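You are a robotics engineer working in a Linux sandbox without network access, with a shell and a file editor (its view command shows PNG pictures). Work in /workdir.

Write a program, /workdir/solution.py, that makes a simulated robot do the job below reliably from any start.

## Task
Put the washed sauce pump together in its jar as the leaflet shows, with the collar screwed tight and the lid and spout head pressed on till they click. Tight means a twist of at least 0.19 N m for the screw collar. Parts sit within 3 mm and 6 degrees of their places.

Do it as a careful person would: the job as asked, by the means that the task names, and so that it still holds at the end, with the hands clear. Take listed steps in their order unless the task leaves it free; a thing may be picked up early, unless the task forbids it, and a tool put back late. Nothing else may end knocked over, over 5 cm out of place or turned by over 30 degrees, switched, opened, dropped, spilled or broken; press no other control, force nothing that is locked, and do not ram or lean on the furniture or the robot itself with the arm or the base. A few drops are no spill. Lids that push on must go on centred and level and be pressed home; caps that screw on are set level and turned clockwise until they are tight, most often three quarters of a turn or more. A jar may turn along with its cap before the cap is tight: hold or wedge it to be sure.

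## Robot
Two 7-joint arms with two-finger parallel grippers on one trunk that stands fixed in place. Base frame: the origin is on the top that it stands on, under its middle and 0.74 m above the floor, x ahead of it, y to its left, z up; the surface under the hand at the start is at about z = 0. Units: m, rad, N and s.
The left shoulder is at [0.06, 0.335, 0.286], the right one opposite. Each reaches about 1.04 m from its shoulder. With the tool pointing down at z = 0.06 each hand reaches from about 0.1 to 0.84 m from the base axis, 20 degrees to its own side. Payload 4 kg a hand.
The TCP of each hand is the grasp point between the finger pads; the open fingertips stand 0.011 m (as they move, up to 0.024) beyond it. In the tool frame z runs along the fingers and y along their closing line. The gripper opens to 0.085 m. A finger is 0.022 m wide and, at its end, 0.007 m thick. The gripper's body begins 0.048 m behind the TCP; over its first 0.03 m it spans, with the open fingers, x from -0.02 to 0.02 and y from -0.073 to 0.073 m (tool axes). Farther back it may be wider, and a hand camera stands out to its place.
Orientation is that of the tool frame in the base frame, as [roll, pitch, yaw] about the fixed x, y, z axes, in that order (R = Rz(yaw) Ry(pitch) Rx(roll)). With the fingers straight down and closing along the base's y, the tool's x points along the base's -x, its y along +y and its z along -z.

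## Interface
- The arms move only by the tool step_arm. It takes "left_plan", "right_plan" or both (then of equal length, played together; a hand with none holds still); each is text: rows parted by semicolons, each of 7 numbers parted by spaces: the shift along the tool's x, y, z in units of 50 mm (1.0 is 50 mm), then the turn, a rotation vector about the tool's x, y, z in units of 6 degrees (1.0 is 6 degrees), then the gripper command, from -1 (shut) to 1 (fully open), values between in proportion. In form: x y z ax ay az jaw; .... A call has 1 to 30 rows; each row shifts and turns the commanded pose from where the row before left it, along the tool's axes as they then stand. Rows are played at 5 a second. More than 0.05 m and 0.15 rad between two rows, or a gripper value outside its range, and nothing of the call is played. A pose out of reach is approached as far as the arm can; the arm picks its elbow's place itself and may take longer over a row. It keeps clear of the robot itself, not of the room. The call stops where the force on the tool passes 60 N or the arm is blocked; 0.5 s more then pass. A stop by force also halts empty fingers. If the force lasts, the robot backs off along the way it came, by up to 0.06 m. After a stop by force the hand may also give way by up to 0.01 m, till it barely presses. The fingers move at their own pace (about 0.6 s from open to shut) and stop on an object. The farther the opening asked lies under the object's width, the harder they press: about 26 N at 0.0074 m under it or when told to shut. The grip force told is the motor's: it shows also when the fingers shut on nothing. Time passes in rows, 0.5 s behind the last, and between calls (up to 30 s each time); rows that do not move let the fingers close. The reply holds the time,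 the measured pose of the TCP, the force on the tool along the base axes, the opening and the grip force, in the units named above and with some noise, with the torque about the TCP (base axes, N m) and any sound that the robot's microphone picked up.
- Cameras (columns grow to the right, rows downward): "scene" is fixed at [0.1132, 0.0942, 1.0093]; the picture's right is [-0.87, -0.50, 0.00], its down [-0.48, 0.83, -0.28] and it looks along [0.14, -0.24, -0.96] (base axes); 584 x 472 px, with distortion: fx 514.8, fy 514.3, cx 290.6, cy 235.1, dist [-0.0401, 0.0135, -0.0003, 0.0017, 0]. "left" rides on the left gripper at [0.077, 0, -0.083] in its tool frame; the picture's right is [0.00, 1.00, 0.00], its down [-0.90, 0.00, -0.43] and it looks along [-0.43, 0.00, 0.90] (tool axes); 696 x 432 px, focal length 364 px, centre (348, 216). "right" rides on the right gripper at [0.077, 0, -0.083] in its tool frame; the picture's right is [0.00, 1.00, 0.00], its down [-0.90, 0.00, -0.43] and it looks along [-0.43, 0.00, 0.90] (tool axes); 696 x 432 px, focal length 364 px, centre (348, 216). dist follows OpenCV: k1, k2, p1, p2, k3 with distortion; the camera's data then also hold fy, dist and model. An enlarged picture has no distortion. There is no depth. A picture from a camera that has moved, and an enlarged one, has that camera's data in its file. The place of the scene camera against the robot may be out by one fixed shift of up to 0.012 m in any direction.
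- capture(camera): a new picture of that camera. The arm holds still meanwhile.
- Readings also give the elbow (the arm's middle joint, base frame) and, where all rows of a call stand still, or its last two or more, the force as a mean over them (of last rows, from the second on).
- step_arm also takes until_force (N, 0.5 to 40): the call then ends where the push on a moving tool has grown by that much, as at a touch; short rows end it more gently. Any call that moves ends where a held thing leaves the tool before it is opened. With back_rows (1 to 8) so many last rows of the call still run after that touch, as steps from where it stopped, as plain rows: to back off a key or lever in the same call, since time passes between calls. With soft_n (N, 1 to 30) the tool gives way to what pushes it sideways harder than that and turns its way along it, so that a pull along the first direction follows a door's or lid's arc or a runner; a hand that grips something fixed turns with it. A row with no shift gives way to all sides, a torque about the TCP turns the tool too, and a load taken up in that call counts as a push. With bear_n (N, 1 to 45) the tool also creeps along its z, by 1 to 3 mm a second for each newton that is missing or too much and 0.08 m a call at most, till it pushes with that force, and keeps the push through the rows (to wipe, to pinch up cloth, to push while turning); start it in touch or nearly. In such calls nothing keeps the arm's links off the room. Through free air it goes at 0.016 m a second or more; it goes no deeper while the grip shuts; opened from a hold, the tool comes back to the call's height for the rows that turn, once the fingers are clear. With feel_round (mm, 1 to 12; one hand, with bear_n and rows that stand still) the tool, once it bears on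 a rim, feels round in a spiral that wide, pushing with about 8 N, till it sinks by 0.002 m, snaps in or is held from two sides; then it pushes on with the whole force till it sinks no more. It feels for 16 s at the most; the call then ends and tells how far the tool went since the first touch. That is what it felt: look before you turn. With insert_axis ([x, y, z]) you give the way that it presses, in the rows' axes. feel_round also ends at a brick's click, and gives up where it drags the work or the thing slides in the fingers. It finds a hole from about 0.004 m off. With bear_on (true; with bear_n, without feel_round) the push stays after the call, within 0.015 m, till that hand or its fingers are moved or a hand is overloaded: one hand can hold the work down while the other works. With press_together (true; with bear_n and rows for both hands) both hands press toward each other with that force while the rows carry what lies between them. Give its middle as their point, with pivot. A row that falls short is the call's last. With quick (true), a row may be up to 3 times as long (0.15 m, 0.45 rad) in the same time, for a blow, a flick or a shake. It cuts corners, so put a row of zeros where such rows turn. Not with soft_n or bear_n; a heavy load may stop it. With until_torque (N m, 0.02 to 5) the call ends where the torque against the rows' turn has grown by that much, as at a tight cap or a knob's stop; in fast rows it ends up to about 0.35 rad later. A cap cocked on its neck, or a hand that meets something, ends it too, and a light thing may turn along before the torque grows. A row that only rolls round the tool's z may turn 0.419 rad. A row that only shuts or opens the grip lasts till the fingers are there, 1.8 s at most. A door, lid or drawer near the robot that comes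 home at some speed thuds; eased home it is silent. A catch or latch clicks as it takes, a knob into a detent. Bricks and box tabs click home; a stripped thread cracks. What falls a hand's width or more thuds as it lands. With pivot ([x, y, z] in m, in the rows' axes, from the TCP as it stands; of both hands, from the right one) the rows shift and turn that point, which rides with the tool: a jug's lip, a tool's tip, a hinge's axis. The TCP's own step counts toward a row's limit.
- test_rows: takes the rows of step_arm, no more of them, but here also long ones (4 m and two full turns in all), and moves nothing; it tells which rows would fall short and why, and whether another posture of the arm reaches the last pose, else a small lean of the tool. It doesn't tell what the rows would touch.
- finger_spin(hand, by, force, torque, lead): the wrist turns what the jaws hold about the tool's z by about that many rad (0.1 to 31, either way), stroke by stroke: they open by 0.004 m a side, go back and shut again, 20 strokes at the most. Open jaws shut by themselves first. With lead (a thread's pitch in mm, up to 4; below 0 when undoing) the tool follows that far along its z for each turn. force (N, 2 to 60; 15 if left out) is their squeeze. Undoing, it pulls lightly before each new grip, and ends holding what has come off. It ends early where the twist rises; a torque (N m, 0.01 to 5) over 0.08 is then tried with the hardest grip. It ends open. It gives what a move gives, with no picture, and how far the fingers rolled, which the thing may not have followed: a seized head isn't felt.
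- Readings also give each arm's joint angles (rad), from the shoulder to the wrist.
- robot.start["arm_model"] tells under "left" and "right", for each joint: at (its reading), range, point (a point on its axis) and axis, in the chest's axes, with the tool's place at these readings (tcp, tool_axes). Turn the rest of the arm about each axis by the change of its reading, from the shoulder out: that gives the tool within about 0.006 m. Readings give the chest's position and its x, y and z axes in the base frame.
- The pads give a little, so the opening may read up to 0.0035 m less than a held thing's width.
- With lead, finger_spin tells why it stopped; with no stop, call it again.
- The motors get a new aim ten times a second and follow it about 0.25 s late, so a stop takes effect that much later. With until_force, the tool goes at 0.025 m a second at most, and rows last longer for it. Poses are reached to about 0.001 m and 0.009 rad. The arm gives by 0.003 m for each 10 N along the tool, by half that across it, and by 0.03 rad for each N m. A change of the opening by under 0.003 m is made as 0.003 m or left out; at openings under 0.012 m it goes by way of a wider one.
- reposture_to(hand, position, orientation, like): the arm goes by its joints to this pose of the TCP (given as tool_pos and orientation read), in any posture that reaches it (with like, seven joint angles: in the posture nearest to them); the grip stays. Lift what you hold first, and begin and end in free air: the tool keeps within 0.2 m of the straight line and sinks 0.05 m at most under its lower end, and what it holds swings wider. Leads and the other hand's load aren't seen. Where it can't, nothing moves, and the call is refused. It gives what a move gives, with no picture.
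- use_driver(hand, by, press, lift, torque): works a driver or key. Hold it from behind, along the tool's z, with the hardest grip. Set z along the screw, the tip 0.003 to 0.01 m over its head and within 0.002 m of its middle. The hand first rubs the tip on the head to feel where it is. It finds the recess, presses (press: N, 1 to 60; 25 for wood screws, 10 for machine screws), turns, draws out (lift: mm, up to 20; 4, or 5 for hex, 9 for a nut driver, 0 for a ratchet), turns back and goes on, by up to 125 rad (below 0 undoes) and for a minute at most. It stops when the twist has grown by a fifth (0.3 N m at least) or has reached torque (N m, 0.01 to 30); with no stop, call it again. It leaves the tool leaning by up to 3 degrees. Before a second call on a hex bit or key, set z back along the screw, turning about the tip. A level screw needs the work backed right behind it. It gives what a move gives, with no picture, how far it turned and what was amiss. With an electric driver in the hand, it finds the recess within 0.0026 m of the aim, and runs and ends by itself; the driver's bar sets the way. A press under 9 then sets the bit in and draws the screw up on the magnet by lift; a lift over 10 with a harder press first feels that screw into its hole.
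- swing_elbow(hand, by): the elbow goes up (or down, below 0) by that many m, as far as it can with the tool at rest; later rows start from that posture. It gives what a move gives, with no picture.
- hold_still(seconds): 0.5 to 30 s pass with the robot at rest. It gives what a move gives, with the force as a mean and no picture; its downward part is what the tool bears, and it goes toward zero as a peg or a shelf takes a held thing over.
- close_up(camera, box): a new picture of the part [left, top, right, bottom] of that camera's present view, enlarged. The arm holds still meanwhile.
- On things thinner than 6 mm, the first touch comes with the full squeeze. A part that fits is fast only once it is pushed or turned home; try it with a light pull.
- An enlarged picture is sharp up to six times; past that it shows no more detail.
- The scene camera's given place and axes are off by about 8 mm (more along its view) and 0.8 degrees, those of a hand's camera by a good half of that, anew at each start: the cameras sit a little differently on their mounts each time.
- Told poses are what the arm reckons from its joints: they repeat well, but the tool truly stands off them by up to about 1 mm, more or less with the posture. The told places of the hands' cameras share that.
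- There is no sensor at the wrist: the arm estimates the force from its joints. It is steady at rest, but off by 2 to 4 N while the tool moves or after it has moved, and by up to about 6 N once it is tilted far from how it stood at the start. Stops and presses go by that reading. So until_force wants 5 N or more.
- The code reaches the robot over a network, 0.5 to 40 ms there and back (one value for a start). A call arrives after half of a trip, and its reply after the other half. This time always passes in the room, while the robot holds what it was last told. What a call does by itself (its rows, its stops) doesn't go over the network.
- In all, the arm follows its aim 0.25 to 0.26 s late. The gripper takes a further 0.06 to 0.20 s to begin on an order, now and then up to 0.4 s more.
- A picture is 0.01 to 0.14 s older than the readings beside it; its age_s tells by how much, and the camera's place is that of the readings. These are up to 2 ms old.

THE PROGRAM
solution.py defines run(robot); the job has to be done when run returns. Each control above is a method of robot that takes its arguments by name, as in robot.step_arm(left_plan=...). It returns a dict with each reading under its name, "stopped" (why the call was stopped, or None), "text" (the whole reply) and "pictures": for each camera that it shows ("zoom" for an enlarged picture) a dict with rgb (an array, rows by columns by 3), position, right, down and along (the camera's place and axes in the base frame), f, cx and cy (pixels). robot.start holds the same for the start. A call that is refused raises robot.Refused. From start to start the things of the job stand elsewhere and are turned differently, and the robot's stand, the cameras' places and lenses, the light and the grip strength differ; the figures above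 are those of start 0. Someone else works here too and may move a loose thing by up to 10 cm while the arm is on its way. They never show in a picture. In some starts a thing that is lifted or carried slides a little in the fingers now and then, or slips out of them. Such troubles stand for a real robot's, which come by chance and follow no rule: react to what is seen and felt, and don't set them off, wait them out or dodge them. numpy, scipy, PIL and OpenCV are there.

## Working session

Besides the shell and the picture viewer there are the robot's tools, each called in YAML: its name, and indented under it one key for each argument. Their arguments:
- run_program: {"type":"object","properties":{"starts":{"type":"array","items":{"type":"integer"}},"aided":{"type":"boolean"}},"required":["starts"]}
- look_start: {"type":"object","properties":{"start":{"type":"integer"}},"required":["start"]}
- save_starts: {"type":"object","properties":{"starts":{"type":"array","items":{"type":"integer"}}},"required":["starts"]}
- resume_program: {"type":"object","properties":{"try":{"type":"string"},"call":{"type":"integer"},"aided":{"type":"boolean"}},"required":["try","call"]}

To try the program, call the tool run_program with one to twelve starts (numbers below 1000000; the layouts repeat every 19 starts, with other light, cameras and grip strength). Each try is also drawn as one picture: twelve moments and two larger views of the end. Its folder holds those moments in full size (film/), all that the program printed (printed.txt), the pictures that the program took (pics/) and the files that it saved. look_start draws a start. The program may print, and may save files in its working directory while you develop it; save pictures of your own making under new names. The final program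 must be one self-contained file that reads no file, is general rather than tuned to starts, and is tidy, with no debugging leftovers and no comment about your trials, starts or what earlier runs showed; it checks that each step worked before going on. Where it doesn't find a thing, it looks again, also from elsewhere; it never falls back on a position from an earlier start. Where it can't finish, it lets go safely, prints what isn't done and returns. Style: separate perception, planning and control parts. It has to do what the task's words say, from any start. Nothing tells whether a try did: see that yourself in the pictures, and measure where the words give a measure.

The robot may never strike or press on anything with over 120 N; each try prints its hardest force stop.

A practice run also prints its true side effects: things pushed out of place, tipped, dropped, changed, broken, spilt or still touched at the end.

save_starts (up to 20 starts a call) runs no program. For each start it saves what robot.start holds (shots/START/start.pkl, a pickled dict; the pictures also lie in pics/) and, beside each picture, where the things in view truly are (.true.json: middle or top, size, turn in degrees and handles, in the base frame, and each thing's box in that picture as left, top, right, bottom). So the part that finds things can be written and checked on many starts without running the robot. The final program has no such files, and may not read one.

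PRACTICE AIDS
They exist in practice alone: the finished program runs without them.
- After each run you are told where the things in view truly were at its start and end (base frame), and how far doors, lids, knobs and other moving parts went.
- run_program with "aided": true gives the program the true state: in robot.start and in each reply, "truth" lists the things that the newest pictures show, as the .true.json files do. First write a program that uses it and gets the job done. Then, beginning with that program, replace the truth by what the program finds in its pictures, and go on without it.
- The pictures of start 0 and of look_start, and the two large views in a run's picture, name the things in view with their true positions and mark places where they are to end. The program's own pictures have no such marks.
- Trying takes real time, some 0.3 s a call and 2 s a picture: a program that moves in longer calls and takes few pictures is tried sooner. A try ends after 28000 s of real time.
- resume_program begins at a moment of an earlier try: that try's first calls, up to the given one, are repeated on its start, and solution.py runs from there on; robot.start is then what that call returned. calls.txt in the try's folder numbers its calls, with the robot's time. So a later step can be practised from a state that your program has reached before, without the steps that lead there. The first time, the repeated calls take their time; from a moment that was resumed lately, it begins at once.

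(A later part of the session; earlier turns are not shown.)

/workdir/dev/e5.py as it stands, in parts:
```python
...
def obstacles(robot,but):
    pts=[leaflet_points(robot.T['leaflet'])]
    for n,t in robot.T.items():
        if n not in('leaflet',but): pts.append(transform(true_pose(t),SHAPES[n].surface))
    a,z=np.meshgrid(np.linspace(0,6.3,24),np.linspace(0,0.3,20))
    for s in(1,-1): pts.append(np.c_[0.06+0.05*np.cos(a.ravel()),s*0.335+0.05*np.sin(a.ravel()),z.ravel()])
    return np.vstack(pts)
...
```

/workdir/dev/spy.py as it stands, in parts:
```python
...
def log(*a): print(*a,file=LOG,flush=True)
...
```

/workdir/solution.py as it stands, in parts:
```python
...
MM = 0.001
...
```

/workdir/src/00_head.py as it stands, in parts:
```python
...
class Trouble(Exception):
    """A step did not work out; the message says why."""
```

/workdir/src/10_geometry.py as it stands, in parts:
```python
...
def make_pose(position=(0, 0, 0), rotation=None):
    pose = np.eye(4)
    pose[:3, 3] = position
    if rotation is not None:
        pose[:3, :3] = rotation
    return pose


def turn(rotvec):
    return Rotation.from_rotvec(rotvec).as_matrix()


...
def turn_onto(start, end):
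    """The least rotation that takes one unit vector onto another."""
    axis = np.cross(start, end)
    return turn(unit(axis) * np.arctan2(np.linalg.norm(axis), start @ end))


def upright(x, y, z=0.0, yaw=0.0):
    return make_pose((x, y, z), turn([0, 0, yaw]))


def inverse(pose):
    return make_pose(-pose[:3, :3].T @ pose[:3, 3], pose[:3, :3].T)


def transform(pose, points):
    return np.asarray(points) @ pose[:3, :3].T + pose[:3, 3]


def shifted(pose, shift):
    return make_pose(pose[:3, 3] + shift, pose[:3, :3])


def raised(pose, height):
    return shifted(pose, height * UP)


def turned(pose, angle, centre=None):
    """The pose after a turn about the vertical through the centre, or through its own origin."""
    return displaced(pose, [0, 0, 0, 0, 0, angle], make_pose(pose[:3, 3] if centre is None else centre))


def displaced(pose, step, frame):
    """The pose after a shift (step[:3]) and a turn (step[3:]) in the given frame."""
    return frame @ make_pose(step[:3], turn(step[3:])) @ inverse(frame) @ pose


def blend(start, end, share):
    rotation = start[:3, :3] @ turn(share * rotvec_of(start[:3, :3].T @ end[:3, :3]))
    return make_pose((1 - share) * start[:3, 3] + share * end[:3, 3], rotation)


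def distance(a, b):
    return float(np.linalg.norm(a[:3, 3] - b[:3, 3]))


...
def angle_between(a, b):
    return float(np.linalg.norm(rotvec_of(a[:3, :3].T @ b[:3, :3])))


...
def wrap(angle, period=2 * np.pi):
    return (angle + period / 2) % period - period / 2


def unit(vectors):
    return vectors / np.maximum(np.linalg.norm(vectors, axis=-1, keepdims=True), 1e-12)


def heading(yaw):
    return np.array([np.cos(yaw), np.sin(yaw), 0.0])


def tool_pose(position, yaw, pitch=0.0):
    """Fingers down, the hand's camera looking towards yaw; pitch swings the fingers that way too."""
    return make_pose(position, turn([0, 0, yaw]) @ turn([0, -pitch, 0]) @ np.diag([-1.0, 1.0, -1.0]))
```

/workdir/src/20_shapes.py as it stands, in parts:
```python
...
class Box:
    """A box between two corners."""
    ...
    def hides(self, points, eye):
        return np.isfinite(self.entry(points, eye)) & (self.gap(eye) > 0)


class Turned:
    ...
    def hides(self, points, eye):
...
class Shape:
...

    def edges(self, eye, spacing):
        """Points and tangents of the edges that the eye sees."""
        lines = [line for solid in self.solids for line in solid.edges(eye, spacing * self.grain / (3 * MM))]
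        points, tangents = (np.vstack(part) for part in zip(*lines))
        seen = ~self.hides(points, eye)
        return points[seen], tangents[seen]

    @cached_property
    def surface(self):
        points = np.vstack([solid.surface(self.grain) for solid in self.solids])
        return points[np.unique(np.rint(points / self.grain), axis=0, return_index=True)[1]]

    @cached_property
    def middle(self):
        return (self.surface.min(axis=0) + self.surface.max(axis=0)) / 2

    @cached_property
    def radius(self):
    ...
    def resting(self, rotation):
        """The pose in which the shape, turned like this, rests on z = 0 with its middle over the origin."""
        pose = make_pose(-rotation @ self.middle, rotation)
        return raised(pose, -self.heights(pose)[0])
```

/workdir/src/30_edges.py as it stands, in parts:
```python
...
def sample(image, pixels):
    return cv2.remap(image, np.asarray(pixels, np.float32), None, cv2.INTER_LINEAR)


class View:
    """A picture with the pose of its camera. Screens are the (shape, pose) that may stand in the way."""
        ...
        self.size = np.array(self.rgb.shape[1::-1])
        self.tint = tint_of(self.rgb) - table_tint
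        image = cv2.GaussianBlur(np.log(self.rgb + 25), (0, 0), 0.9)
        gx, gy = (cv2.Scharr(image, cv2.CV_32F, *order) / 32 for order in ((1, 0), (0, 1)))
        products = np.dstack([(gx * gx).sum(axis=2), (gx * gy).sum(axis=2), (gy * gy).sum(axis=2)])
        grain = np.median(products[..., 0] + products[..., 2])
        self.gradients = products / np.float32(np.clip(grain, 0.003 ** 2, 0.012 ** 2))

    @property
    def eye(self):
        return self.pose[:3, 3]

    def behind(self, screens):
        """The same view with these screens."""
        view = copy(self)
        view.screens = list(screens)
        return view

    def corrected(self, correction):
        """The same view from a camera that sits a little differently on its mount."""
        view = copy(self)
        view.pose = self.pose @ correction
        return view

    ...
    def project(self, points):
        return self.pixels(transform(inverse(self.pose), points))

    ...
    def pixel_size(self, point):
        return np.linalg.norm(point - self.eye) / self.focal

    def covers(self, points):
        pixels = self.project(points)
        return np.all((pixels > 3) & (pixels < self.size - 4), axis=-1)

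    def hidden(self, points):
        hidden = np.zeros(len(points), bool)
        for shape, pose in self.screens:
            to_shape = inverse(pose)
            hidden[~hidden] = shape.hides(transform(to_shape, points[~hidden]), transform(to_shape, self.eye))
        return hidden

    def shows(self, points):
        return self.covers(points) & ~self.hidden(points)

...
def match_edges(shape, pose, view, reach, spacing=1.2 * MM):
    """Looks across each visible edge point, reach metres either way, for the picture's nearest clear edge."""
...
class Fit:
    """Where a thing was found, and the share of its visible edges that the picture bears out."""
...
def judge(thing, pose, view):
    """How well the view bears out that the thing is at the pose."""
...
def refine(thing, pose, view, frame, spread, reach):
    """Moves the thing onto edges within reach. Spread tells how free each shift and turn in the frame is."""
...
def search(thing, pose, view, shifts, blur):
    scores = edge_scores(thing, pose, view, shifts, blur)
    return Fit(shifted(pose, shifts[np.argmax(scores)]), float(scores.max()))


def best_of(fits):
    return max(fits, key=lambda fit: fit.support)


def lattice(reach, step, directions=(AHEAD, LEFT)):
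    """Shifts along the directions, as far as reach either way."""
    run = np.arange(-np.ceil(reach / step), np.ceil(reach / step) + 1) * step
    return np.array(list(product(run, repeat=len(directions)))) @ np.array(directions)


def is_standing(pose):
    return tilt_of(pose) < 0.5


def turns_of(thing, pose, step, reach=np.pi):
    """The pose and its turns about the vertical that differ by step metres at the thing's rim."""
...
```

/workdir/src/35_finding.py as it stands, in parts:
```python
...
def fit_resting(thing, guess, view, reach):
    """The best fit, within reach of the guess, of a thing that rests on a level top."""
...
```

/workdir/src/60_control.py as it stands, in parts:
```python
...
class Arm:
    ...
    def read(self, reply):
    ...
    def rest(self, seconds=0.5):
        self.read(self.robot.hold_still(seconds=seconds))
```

View /workdir/v/a.png

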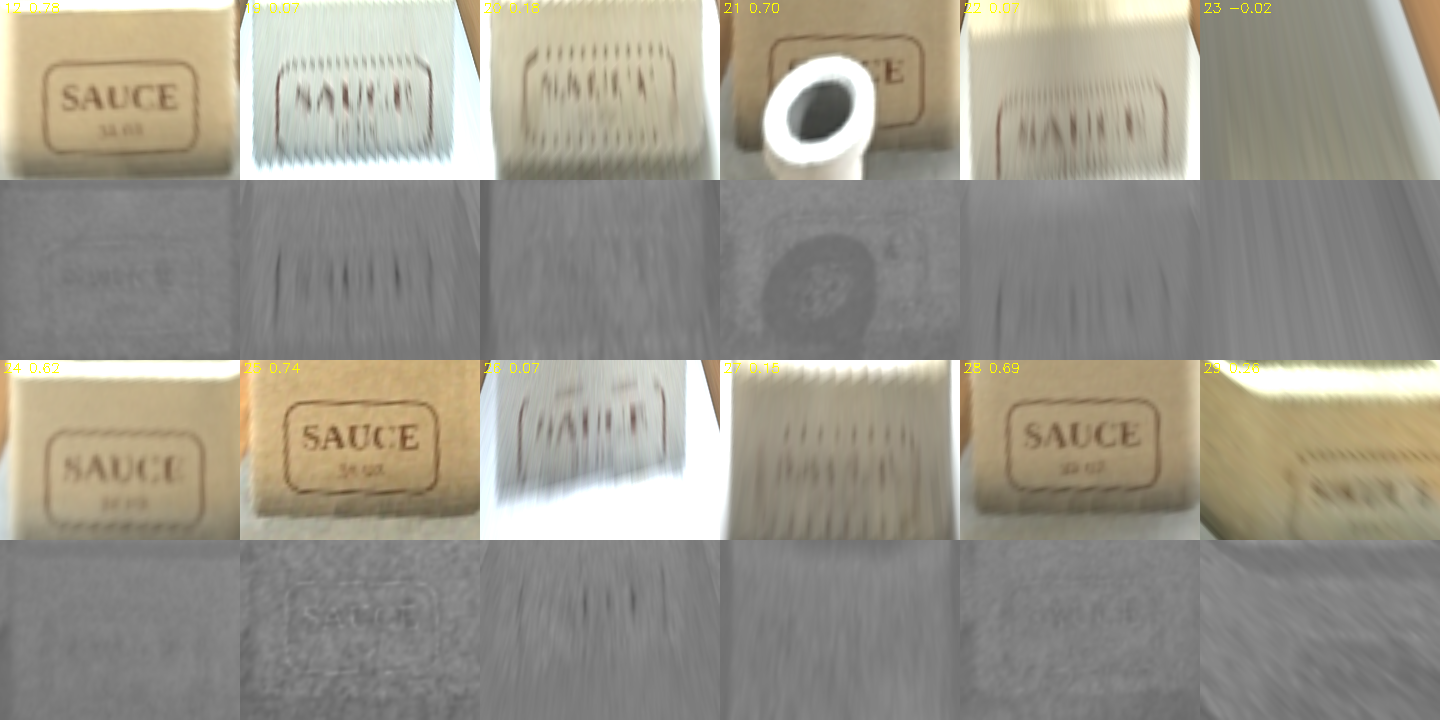

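```bash
cd /workdir && cat >> src/35_finding.py <<'E'


def fit_held(thing, guess, view, pads):
    """The best fit of a thing that may have slid down or swung between the pads, whose frame is given."""
    slides = np.outer(np.arange(-4, 21) * MM, -guess[:3, 2])
    swung = [displaced(guess, (0, 0, 0, 0, angle, 0), pads) for angle in np.linspace(-0.2, 0.2, 17)]
    rough = best_of(search(thing, pose, view, slides, MM) for pose in swung).pose
    return best_of(refine(thing, pose, view, pads, (0.7 * MM, 0.5 * MM, 5 * MM, 0.01, 0.05, 0.03), 2 * MM)
                   for pose in (guess, rough))


def fit_threaded(thing, guess, view, rise):
    """The best fit of a thing that stands on the upright axis of the guess, up to rise above it."""
    poses = [raised(pose, height) for pose in turns_of(thing, guess, 6 * MM, np.pi * (thing.shape.radius < 0.04))
             for height in np.arange(0, rise, 2 * MM)]
    rough = best_of(search(thing, pose, view, lattice(MM, MM), MM) for pose in poses).pose
    top = make_pose(transform(rough, 2 * thing.shape.middle * UP))
    return refine(thing, rough, view, top, (0.5 * MM, 0.5 * MM, 5 * MM, 0.02, 0.02, 0.2), 2 * MM)


def calibrate(thing, guess, views):
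    """The correction of a camera's mount, and the pose of a thing on the table, that explain all its views."""
    spread = np.array([0.005, 0.005, 0.005, 0.008, 0.008, 0.008, 0.02, 0.02, 0.0005, 0.002, 0.002, 0.1])

    def unpack(values):
        steps = values * spread
        return make_pose(steps[:3], turn(steps[3:6])), displaced(guess, steps[6:], guess)

    def residuals(values):
        correction, pose = unpack(values)
        return np.concatenate([found.residuals(inverse(view.pose @ correction) @ pose, scale / 2)
                               for view, found in zip(views, matches)] + [values])

    values, matches = np.zeros(12), []
    for view in views:
        rough = fit_resting(thing, guess, view, 0.02).pose
        alone = refine(thing, rough, view, rough, (0.02, 0.02, 0.01, 0.01, 0.01, 0.1), 3 * MM)
        matches.append(match_edges(thing.shape, alone.pose, view, MM))
    for scale, reach in zip(np.array([10, 3, 1.5, 0.8, 0.4]) * MM, np.array([3, 1.5, 0.8, 0.4, 0.4]) * MM):
        values = least_squares(residuals, values, max_nfev=10).x
        correction, pose = unpack(values)
        matches = [match_edges(thing.shape, pose, view.corrected(correction), reach) for view in views]
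    return correction, Fit(pose, float(np.median([judge(thing, pose, view.corrected(correction)).support
                                                  for view in views])))


def face_label(jar, views):
    """The jar's pose, turned by quarters so that its -y wall is the one with the most print on it."""
    across, up = np.meshgrid(np.arange(-36, 36, 0.5) * MM, np.arange(47, 60) * MM)
    wall = np.column_stack([across.ravel(), np.full(across.size, -0.0603), up.ravel()])

    def print_on(pose):
        points, amounts = transform(pose, wall), []
        for view in views:
            if unit(view.eye - points.mean(axis=0)) @ -pose[:3, 1] > 0.1 and view.shows(points).all():
                shades = np.log(sample(view.rgb, view.project(points).reshape(*up.shape, 2))[..., 1] + 10)
                amounts.append(cv2.morphologyEx(shades, cv2.MORPH_BLACKHAT, np.ones((1, 13), np.uint8)).mean())
        return np.median(amounts) if amounts else 0.025

    return max((turned(jar, quarter * np.pi / 2) for quarter in range(4)), key=print_on)


class Camera:
    """The camera on one hand. Its pose follows from that of the tool, read at rest."""

    def __init__(self, robot, arm):
        self.robot, self.arm, self.table_tint = robot, arm, None
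        picture = robot.start["pictures"][arm.side]
        axes = Rotation.from_matrix(np.column_stack([picture[axis] for axis in ("right", "down", "along")]))
        self.mount = inverse(arm.pose) @ make_pose(picture["position"], axes.as_matrix())
        self.lens = View(picture, np.eye(4))

    def look(self):
        self.arm.settle()
        picture = self.robot.capture(camera=self.arm.side)["pictures"][self.arm.side]
        if self.table_tint is None:
            view, table = View(picture, self.arm.pose @ self.mount), lattice(0.15, 0.01) + self.arm.pose[:3, 3] * (1, 1, 0)
            self.table_tint = np.median(sample(view.tint, view.project(table[None, view.covers(table)]))[0], axis=0)
        return View(picture, self.arm.pose @ self.mount, self.table_tint)

    def zoom(self, points, margin):
        """An enlarged view of the points, with margin metres to spare around them."""
        self.arm.settle()
        pose = self.arm.pose @ self.mount
        local = transform(inverse(pose), points)
        pixels, spare = self.lens.project(local), margin / self.lens.pixel_size(local.mean(axis=0))
        low, high = np.clip([pixels.min(axis=0) - spare, pixels.max(axis=0) + spare], 0, self.lens.size)
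        size = self.lens.size * max(*(high - low) / self.lens.size, 1 / 6)
        corner = np.clip((low + high - size) / 2, 0, self.lens.size - size)
        box = [int(value) for value in (*corner, *(corner + size))]
        return View(self.robot.close_up(camera=self.arm.side, box=box)["pictures"]["zoom"], pose, self.table_tint)
E
cat > src/27_hand.py <<'E'
def fingertip(opening):
    """How far the fingertips stand beyond the TCP."""
    return float(np.sqrt(0.05715 ** 2 - (opening / 2 - 0.0054) ** 2)) - 0.0325


def hand_boxes(opening):
    """Boxes round the hand and the wrist, in the tool frame."""
    tip, half = fingertip(opening), opening / 2
    boxes = [Box((-0.02, -0.038, -0.08), (0.02, 0.038, -0.048)),
             Box((-0.056, -0.045, -0.15), (0.045, 0.045, -0.076)),
             Box((0.04, -0.022, -0.12), (0.098, 0.022, -0.074)),
             Box((-0.05, -0.05, -0.36), (0.09, 0.05, -0.145))]
    for side in (-1, 1):
        boxes += [Box((-0.011, side * half, tip - 0.006), (0.011, side * (half + 0.0075), tip)),
                  Box((-0.011, side * half, tip - 0.045), (0.011, side * (half + 0.015), tip - 0.006)),
                  Box((-0.02, side * max(half - 0.012, 0.007), -0.08), (0.02, side * (half + 0.035), tip - 0.045))]
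    return boxes


@dataclass
class Part:
    """How one part goes in, and how it is held."""
    name: str
    host: str               # the thing whose top it is aimed at
    seat: float             # the height at which it comes to rest there
    width: float            # where the fingers hold it when it stands
    hold: float             # how far over its bottom the fingertips are then
    waist: tuple = None     # the width and the place along its axis where they hold it after a fall
    press: float = None     # the opening with which the fingertips can press on its top
    snaps: bool = False
    thread: float = 0.0     # how far it is screwed down from its seat

    @property
    def thing(self):
        return THINGS[self.name]


PARTS = (
    Part("lid", "jar", 0.092, 0.0444, 0.018, press=0.032, snaps=True),
    Part("barrel", "lid", 0.014, 0.0416, 0.108, waist=(0.032, 0.075), press=0.028),
    Part("ball", "barrel", 0.020, 0.018, 0.002),
    Part("spring", "barrel", 0.040, 0.024, 0.043, waist=(0.024, 0.036)),
    Part("plunger", "barrel", 0.098, 0.012, 0.078, waist=(0.012, 0.062), press=0.0),
    Part("bush", "plunger", 0.128, 0.0408, 0.005, waist=(0.0408, 0.012), press=0.018),
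    Part("collar", "lid", 0.123, 0.056, 0.020, waist=(0.056, 0.018), thread=0.009),
    Part("ring", "plunger", 0.150, 0.0278, 0.003, waist=(0.0278, 0.008), press=0.015),
    Part("spout", "plunger", 0.180, 0.038, 0.012, waist=(0.038, 0.008), press=0.0, snaps=True),
)
E
cat > src/50_planning.py <<'E'

# ======================================================================================
# Planning: where the hands can go, and how a part is best taken and put down
# ======================================================================================

SIDES = dict(left=1, right=-1)
UPPER_ARM, FOREARM, WRIST = 0.4207, 0.3144, 0.3095
JOINT_SIGNS = dict(left=np.array([-1, 1, 1, 1, 1, 1, 1]), right=np.array([1, 1, -1, 1, -1, 1, -1]))
TRAVEL_HEIGHT = 0.32    # an empty hand passes over everything at this height
PAD = 0.008             # a part is held this far behind the fingertips
YAWS = np.arange(24) * np.pi / 12


def joints_for(side, pose):
    """The joint angles that bring the tool to the pose with the elbow up."""
    span = pose[:3, 3] - WRIST * pose[:3, 2] - (0.06, 0.3354 * SIDES[side], 0.2859)
    swing = np.arctan2(span[1], span[0])
    elbow = np.arccos(np.clip((span @ span - UPPER_ARM ** 2 - FOREARM ** 2) / (2 * UPPER_ARM * FOREARM), -1, 1))
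    lean = np.arctan2(np.hypot(*span[:2]), span[2])
    lean -= np.arctan2(FOREARM * np.sin(elbow), UPPER_ARM + FOREARM * np.cos(elbow))
    wrist = turn([0, -lean - elbow, 0]) @ turn([0, 0, -swing]) @ pose[:3, :3] @ np.diag([-1, -1, 1])
    twist = wrap(np.arctan2(wrist[1, 2], wrist[0, 2]), np.pi)
    wrist = turn([0, 0, -twist]) @ wrist
    bend, roll = np.arctan2(wrist[0, 2], wrist[2, 2]), np.arctan2(wrist[1, 0], wrist[1, 1])
    return np.array([swing, lean, 0, elbow, twist, bend, roll]) * JOINT_SIGNS[side]


def leeway(side, pose):
    """How far the joints are from their limits at the pose; below 0 it is out of reach."""
    swing, _, _, elbow, twist, bend, roll = np.abs(joints_for(side, pose))
    return min(elbow - 0.3, 2.53 - elbow, 2.04 - bend, 2.9 - roll, 1.3 - twist, 2.2 - swing)


def strain(side, pose):
    """A cost for working at the pose and straight above it; infinite where the arm cannot."""
    least = min(leeway(side, pose), leeway(side, overhead(pose)))
    if least < 0.04 or abs(transform(pose, (0, 0, -WRIST))[1]) > 0.64:
        return np.inf
    return 3 * max(0.2 - least, 0) + 0.12 * abs(joints_for(side, pose)[6]) + 3 * max(-SIDES[side] * pose[1, 3], 0)


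def overhead(pose):
    return raised(pose, max(TRAVEL_HEIGHT - pose[2, 3], 0))


def clearance(pose, boxes, obstacles):
    """The least gap, up to 3 cm, between boxes that ride on the tool and the obstacles, which are points."""
    local = transform(inverse(pose), obstacles)
    around = Box(np.min([box.low for box in boxes], axis=0), np.max([box.high for box in boxes], axis=0))
    local = local[around.gap(local) < 0.03]
    return min(box.gap(local).min(initial=0.03) for box in boxes)


def lowest_point(pose, boxes):
    return transform(pose, np.vstack([box.corners for box in boxes]))[:, 2].min()


def lookouts(side, far=False):
    """Poses from which a hand's camera sees its half of the table; the first is where the hand waits."""
    places = [(0.33, 0.44, -90, 0), (0.33, 0.2, -90, 0), (0.33, 0.0, -90, 0), (0.33, 0.1, 0, 15)]
    if far:
        places += [(0.34, 0.3, 90, 0), (0.45, 0.45, 20, 0), (0.26, 0.55, 180, 0), (0.3, 0.12, 180, 0)]
    sign = SIDES[side]
    return [tool_pose((x, sign * y, 0.38), sign * np.radians(yaw), np.radians(pitch)) for x, y, yaw, pitch in places]


def calibration_poses(side, jar):
    """Poses that show the jar from all round, from near by and from farther off."""
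    facing = np.arctan2(jar[1, 3] - 0.3354 * SIDES[side], jar[0, 3] - 0.06) + np.pi
    rolls = np.array([-2.35, -0.8, 0.8, 2.35]) * SIDES[side]
    far = [tool_pose(jar[:3, 3] + TRAVEL_HEIGHT * UP - 0.1 * heading(yaw), yaw) for yaw in facing + rolls]
    near = [tool_pose(jar[:3, 3] + 0.17 * UP, yaw) for yaw in facing - rolls]
    return [pose for pose in far + near if leeway(side, pose) > 0]


def viewpoint(side, joints, points, screens, obstacles):
    """A pose high over the points from which the hand's camera sees them well, near the present joint angles."""
    target, hand = points.mean(axis=0), hand_boxes(0.085)

    def cost(pose):
        if leeway(side, pose) < 0.04 or clearance(pose, hand, obstacles) < 0.025:
            return np.inf
        hidden = hidden_from(transform(pose, (0.077, 0, -0.083)), points, screens).mean()
        return 10 * hidden + 6 * (1 + pose[2, 2]) + 0.2 * np.abs(joints_for(side, pose) - joints).max()

    poses = [tool_pose(target + (TRAVEL_HEIGHT - target[2]) * (UP - np.tan(pitch) * heading(yaw)), yaw, pitch)
             for yaw in YAWS[::2] for pitch in (0, 0.3, 0.6)]
    best = min(poses, key=cost)
    if np.isinf(cost(best)):
        raise Trouble("the camera cannot be brought over it")
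    return best


def fingers_down(side, joints, point, opening):
    """The pose, near the present joint angles, that has the fingertips straight down at the point."""
    poses = [tool_pose(point + fingertip(opening) * UP, yaw) for yaw in YAWS]
    best = min(poses, key=lambda pose: strain(side, pose) + 0.3 * abs(joints_for(side, pose)[6] - joints[6]))
    if np.isinf(strain(side, best)):
        raise Trouble("the hand cannot stand straight over it")
    return best


@dataclass
class Grasp:
    """A way to take a part: the hand, its pose, the width that it closes on and how wide it comes."""
    side: str
    tool: np.ndarray
    width: float
    opening: float
    cost: float


def grasps(part, pose, obstacles):
    """The ways to take the part from above where it lies, the cheapest first."""
    body, axis = transform(pose, part.thing.shape.surface), pose[:3, 2]
    if is_standing(pose):
        width, centre = part.width, transform(pose, (part.hold + PAD) * UP)
        lean, floor, pitches = turn_onto(UP, axis), centre[2] - PAD, (0, 0.2, 0.35, 0.5, -0.2, -0.35)
    elif part.waist:
        width, centre = part.waist[0], transform(pose, part.waist[1] * UP)
        lean, floor, pitches = np.eye(3), body[:, 2].min() + 2 * MM, np.linspace(-0.78, 0.78, 7)
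    else:
        return []
    yaws = YAWS if abs(axis[2]) > 0.7 else np.arctan2(axis[1], axis[0]) + np.array([0, np.pi])
    fingers, found = hand_boxes(width + 8 * MM)[4:], []
    for yaw, pitch in product(yaws, pitches):
        tool = make_pose(centre, lean @ tool_pose(centre, yaw, pitch)[:3, :3])
        tool = shifted(tool, (PAD - fingertip(width)) * tool[:3, 2])
        tool = raised(tool, max(floor - lowest_point(tool, fingers), 0))
        strains = {side: strain(side, tool) for side in SIDES}
        if np.isinf(min(strains.values())) or clearance(tool, hand_boxes(width + 8 * MM), body) < 1.5 * MM:
            continue
        for spare in (0.02, 0.01):
            hand = hand_boxes(width + spare)
            gap = min(clearance(raised(tool, height), hand, obstacles) for height in (0, 0.03, 0.06, 0.1))
            if gap > 2 * MM and lowest_point(tool, hand[:4]) > 8 * MM:
                cost = 3 * abs(pitch) + 0.5 * (pitch < 0) + 200 * max(0.012 - gap, 0) + 100 * (0.02 - spare)
                found += [Grasp(side, tool, width, width + spare, cost + strains[side]) for side in SIDES]
    return sorted((grasp for grasp in found if np.isfinite(grasp.cost)), key=lambda grasp: grasp.cost)


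def plan_transfer(part, pose, goals_for, obstacles):
    """The cheapest grasp, and the tool's pose at the goal. goals_for(grasp) gives (the part's pose, a cost)."""
    best, least = None, np.inf
    for grasp in grasps(part, pose, obstacles):
        hand = hand_boxes(grasp.opening)
        for goal, cost in goals_for(grasp) if grasp.cost < least else ():
            tool = goal @ inverse(pose) @ grasp.tool
            drop = max(2 * MM - lowest_point(tool, hand), 0)
            cost += grasp.cost + 100 * drop
            if cost < least and drop < 0.015:
                tool = raised(tool, drop)
                cost += strain(grasp.side, tool)
                cost += 0.2 * abs(joints_for(grasp.side, tool)[6] - joints_for(grasp.side, grasp.tool)[6])
                if cost < least and all(clearance(raised(tool, z), hand, obstacles) > 5 * MM for z in (0, 0.05, 0.1)):
                    best, least = (grasp, tool), cost
    if best is None:
        raise Trouble("neither hand can take it where it lies")
    return best


def plan_insertion(part, pose, jar, top, obstacles):
    """A transfer to the jar, whose parts so far reach up to top. The spout is to point over the label."""
    height = max(part.seat, top - part.hold)
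    quarters = [turned(raised(jar, height), quarter * np.pi / 2) for quarter in range(4)]
    if part.name == "spout":
        goals = zip(quarters, (0, 6, 6, 6))
    elif part.name == "lid":
        goals = zip(quarters, (0, 0, 0, 0))
    else:
        goals = ((upright(*jar[:2, 3], height, yaw), 0) for yaw in YAWS[::2])
    goals = list(goals)
    return plan_transfer(part, pose, lambda grasp: goals, obstacles)


def free_spots(part, pose, obstacles):
    """Places on the table with room for the part and the fingers, the nearest first."""
    spots = [spot for spot in product(np.arange(0.24, 0.5, 0.06), np.arange(-0.42, 0.43, 0.06))
             if np.linalg.norm(obstacles[:, :2] - spot, axis=1).min() > 0.04 + part.thing.shape.radius / 2]
    return sorted(spots, key=lambda spot: np.linalg.norm(pose[:2, 3] - spot))


def plan_righting(part, pose, obstacles):
    """A transfer that stands a fallen part up on a free spot, or that lays an overturned one on its side."""
    spots = free_spots(part, pose, obstacles)

    def goals_for(grasp):
        if abs(pose[2, 2]) < 0.7:
            turns = [turn_onto(pose[:3, 2], UP)]
        else:
            turns = [turn(sign * np.pi / 2 * grasp.tool[:3, 1]) for sign in (-1, 1)]
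        for rotation in turns:
            lie, lean = part.thing.shape.resting(rotation @ pose[:3, :3]), np.arccos(-rotation[2] @ grasp.tool[:3, 2])
            for spot, yaw in product(spots[:8] + spots[8::4], YAWS[::2]):
                yield upright(*spot, 0, yaw) @ lie, 2 * lean ** 2 + 3 * np.linalg.norm(pose[:2, 3] - spot)

    return plan_transfer(part, pose, goals_for, obstacles)


def route(side, start, end, boxes, obstacles):
    """Poses that lead from over the start to over the end at the lowest safe height, or None."""
    twist = wrap(np.arctan2(*end[1::-1, 1]) - np.arctan2(*start[1::-1, 1]))
    for spin in (twist, twist - np.copysign(2 * np.pi, twist)):
        for height in np.arange(max(start[2, 3], end[2, 3]), 0.45, 0.015):
            first, last = raised(start, height - start[2, 3]), turned(raised(end, height - end[2, 3]), -spin)
            count = int(max(distance(first, last) / 0.015, (angle_between(first, last) + abs(spin)) / 0.12)) + 2
            path = [turned(blend(first, last, share), share * spin) for share in np.linspace(0, 1, count)]
            if any(leeway(side, pose) < 0 for pose in path):
                break
            if all(clearance(pose, boxes, obstacles) > 0.025 for pose in path):
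                return path
    return None


def lowest_release(tool, hand, obstacles, reach):
    """How far, up to reach, the tool can sink from this pose before the hand comes too near anything."""
    for depth in np.arange(0, reach, MM):
        if clearance(raised(tool, -depth - MM), hand, obstacles) < 1.5 * MM:
            return depth
    return reach
E
python3 - <<'E'
p='/workdir/src/30_edges.py'; s=open(p).read()
a=s.index('    def hidden(self'); b=s.index('    def shows(')
s=s[:a]+'''    def hidden(self, points):
        return hidden_from(self.eye, points, self.screens)

'''+s[b:]
open(p,'w').write(s)
p='/workdir/src/20_shapes.py'; s=open(p).read()
s=s.rstrip()+'''


def hidden_from(eye, points, screens):
    """Which points lie behind one of the screens, a list of (shape, pose)."""
    hidden = np.zeros(len(points), bool)
    for shape, pose in screens:
        to_shape = inverse(pose)
        hidden[~hidden] = shape.hides(transform(to_shape, points[~hidden]), transform(to_shape, eye))
    return hidden
'''
s=s.replace('''    @property
    def corners(self):
        return np.array(list(product''','''    @cached_property
    def corners(self):
        return np.array(list(product''')
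open(p,'w').write(s)
E
```

```text
(no output)
```

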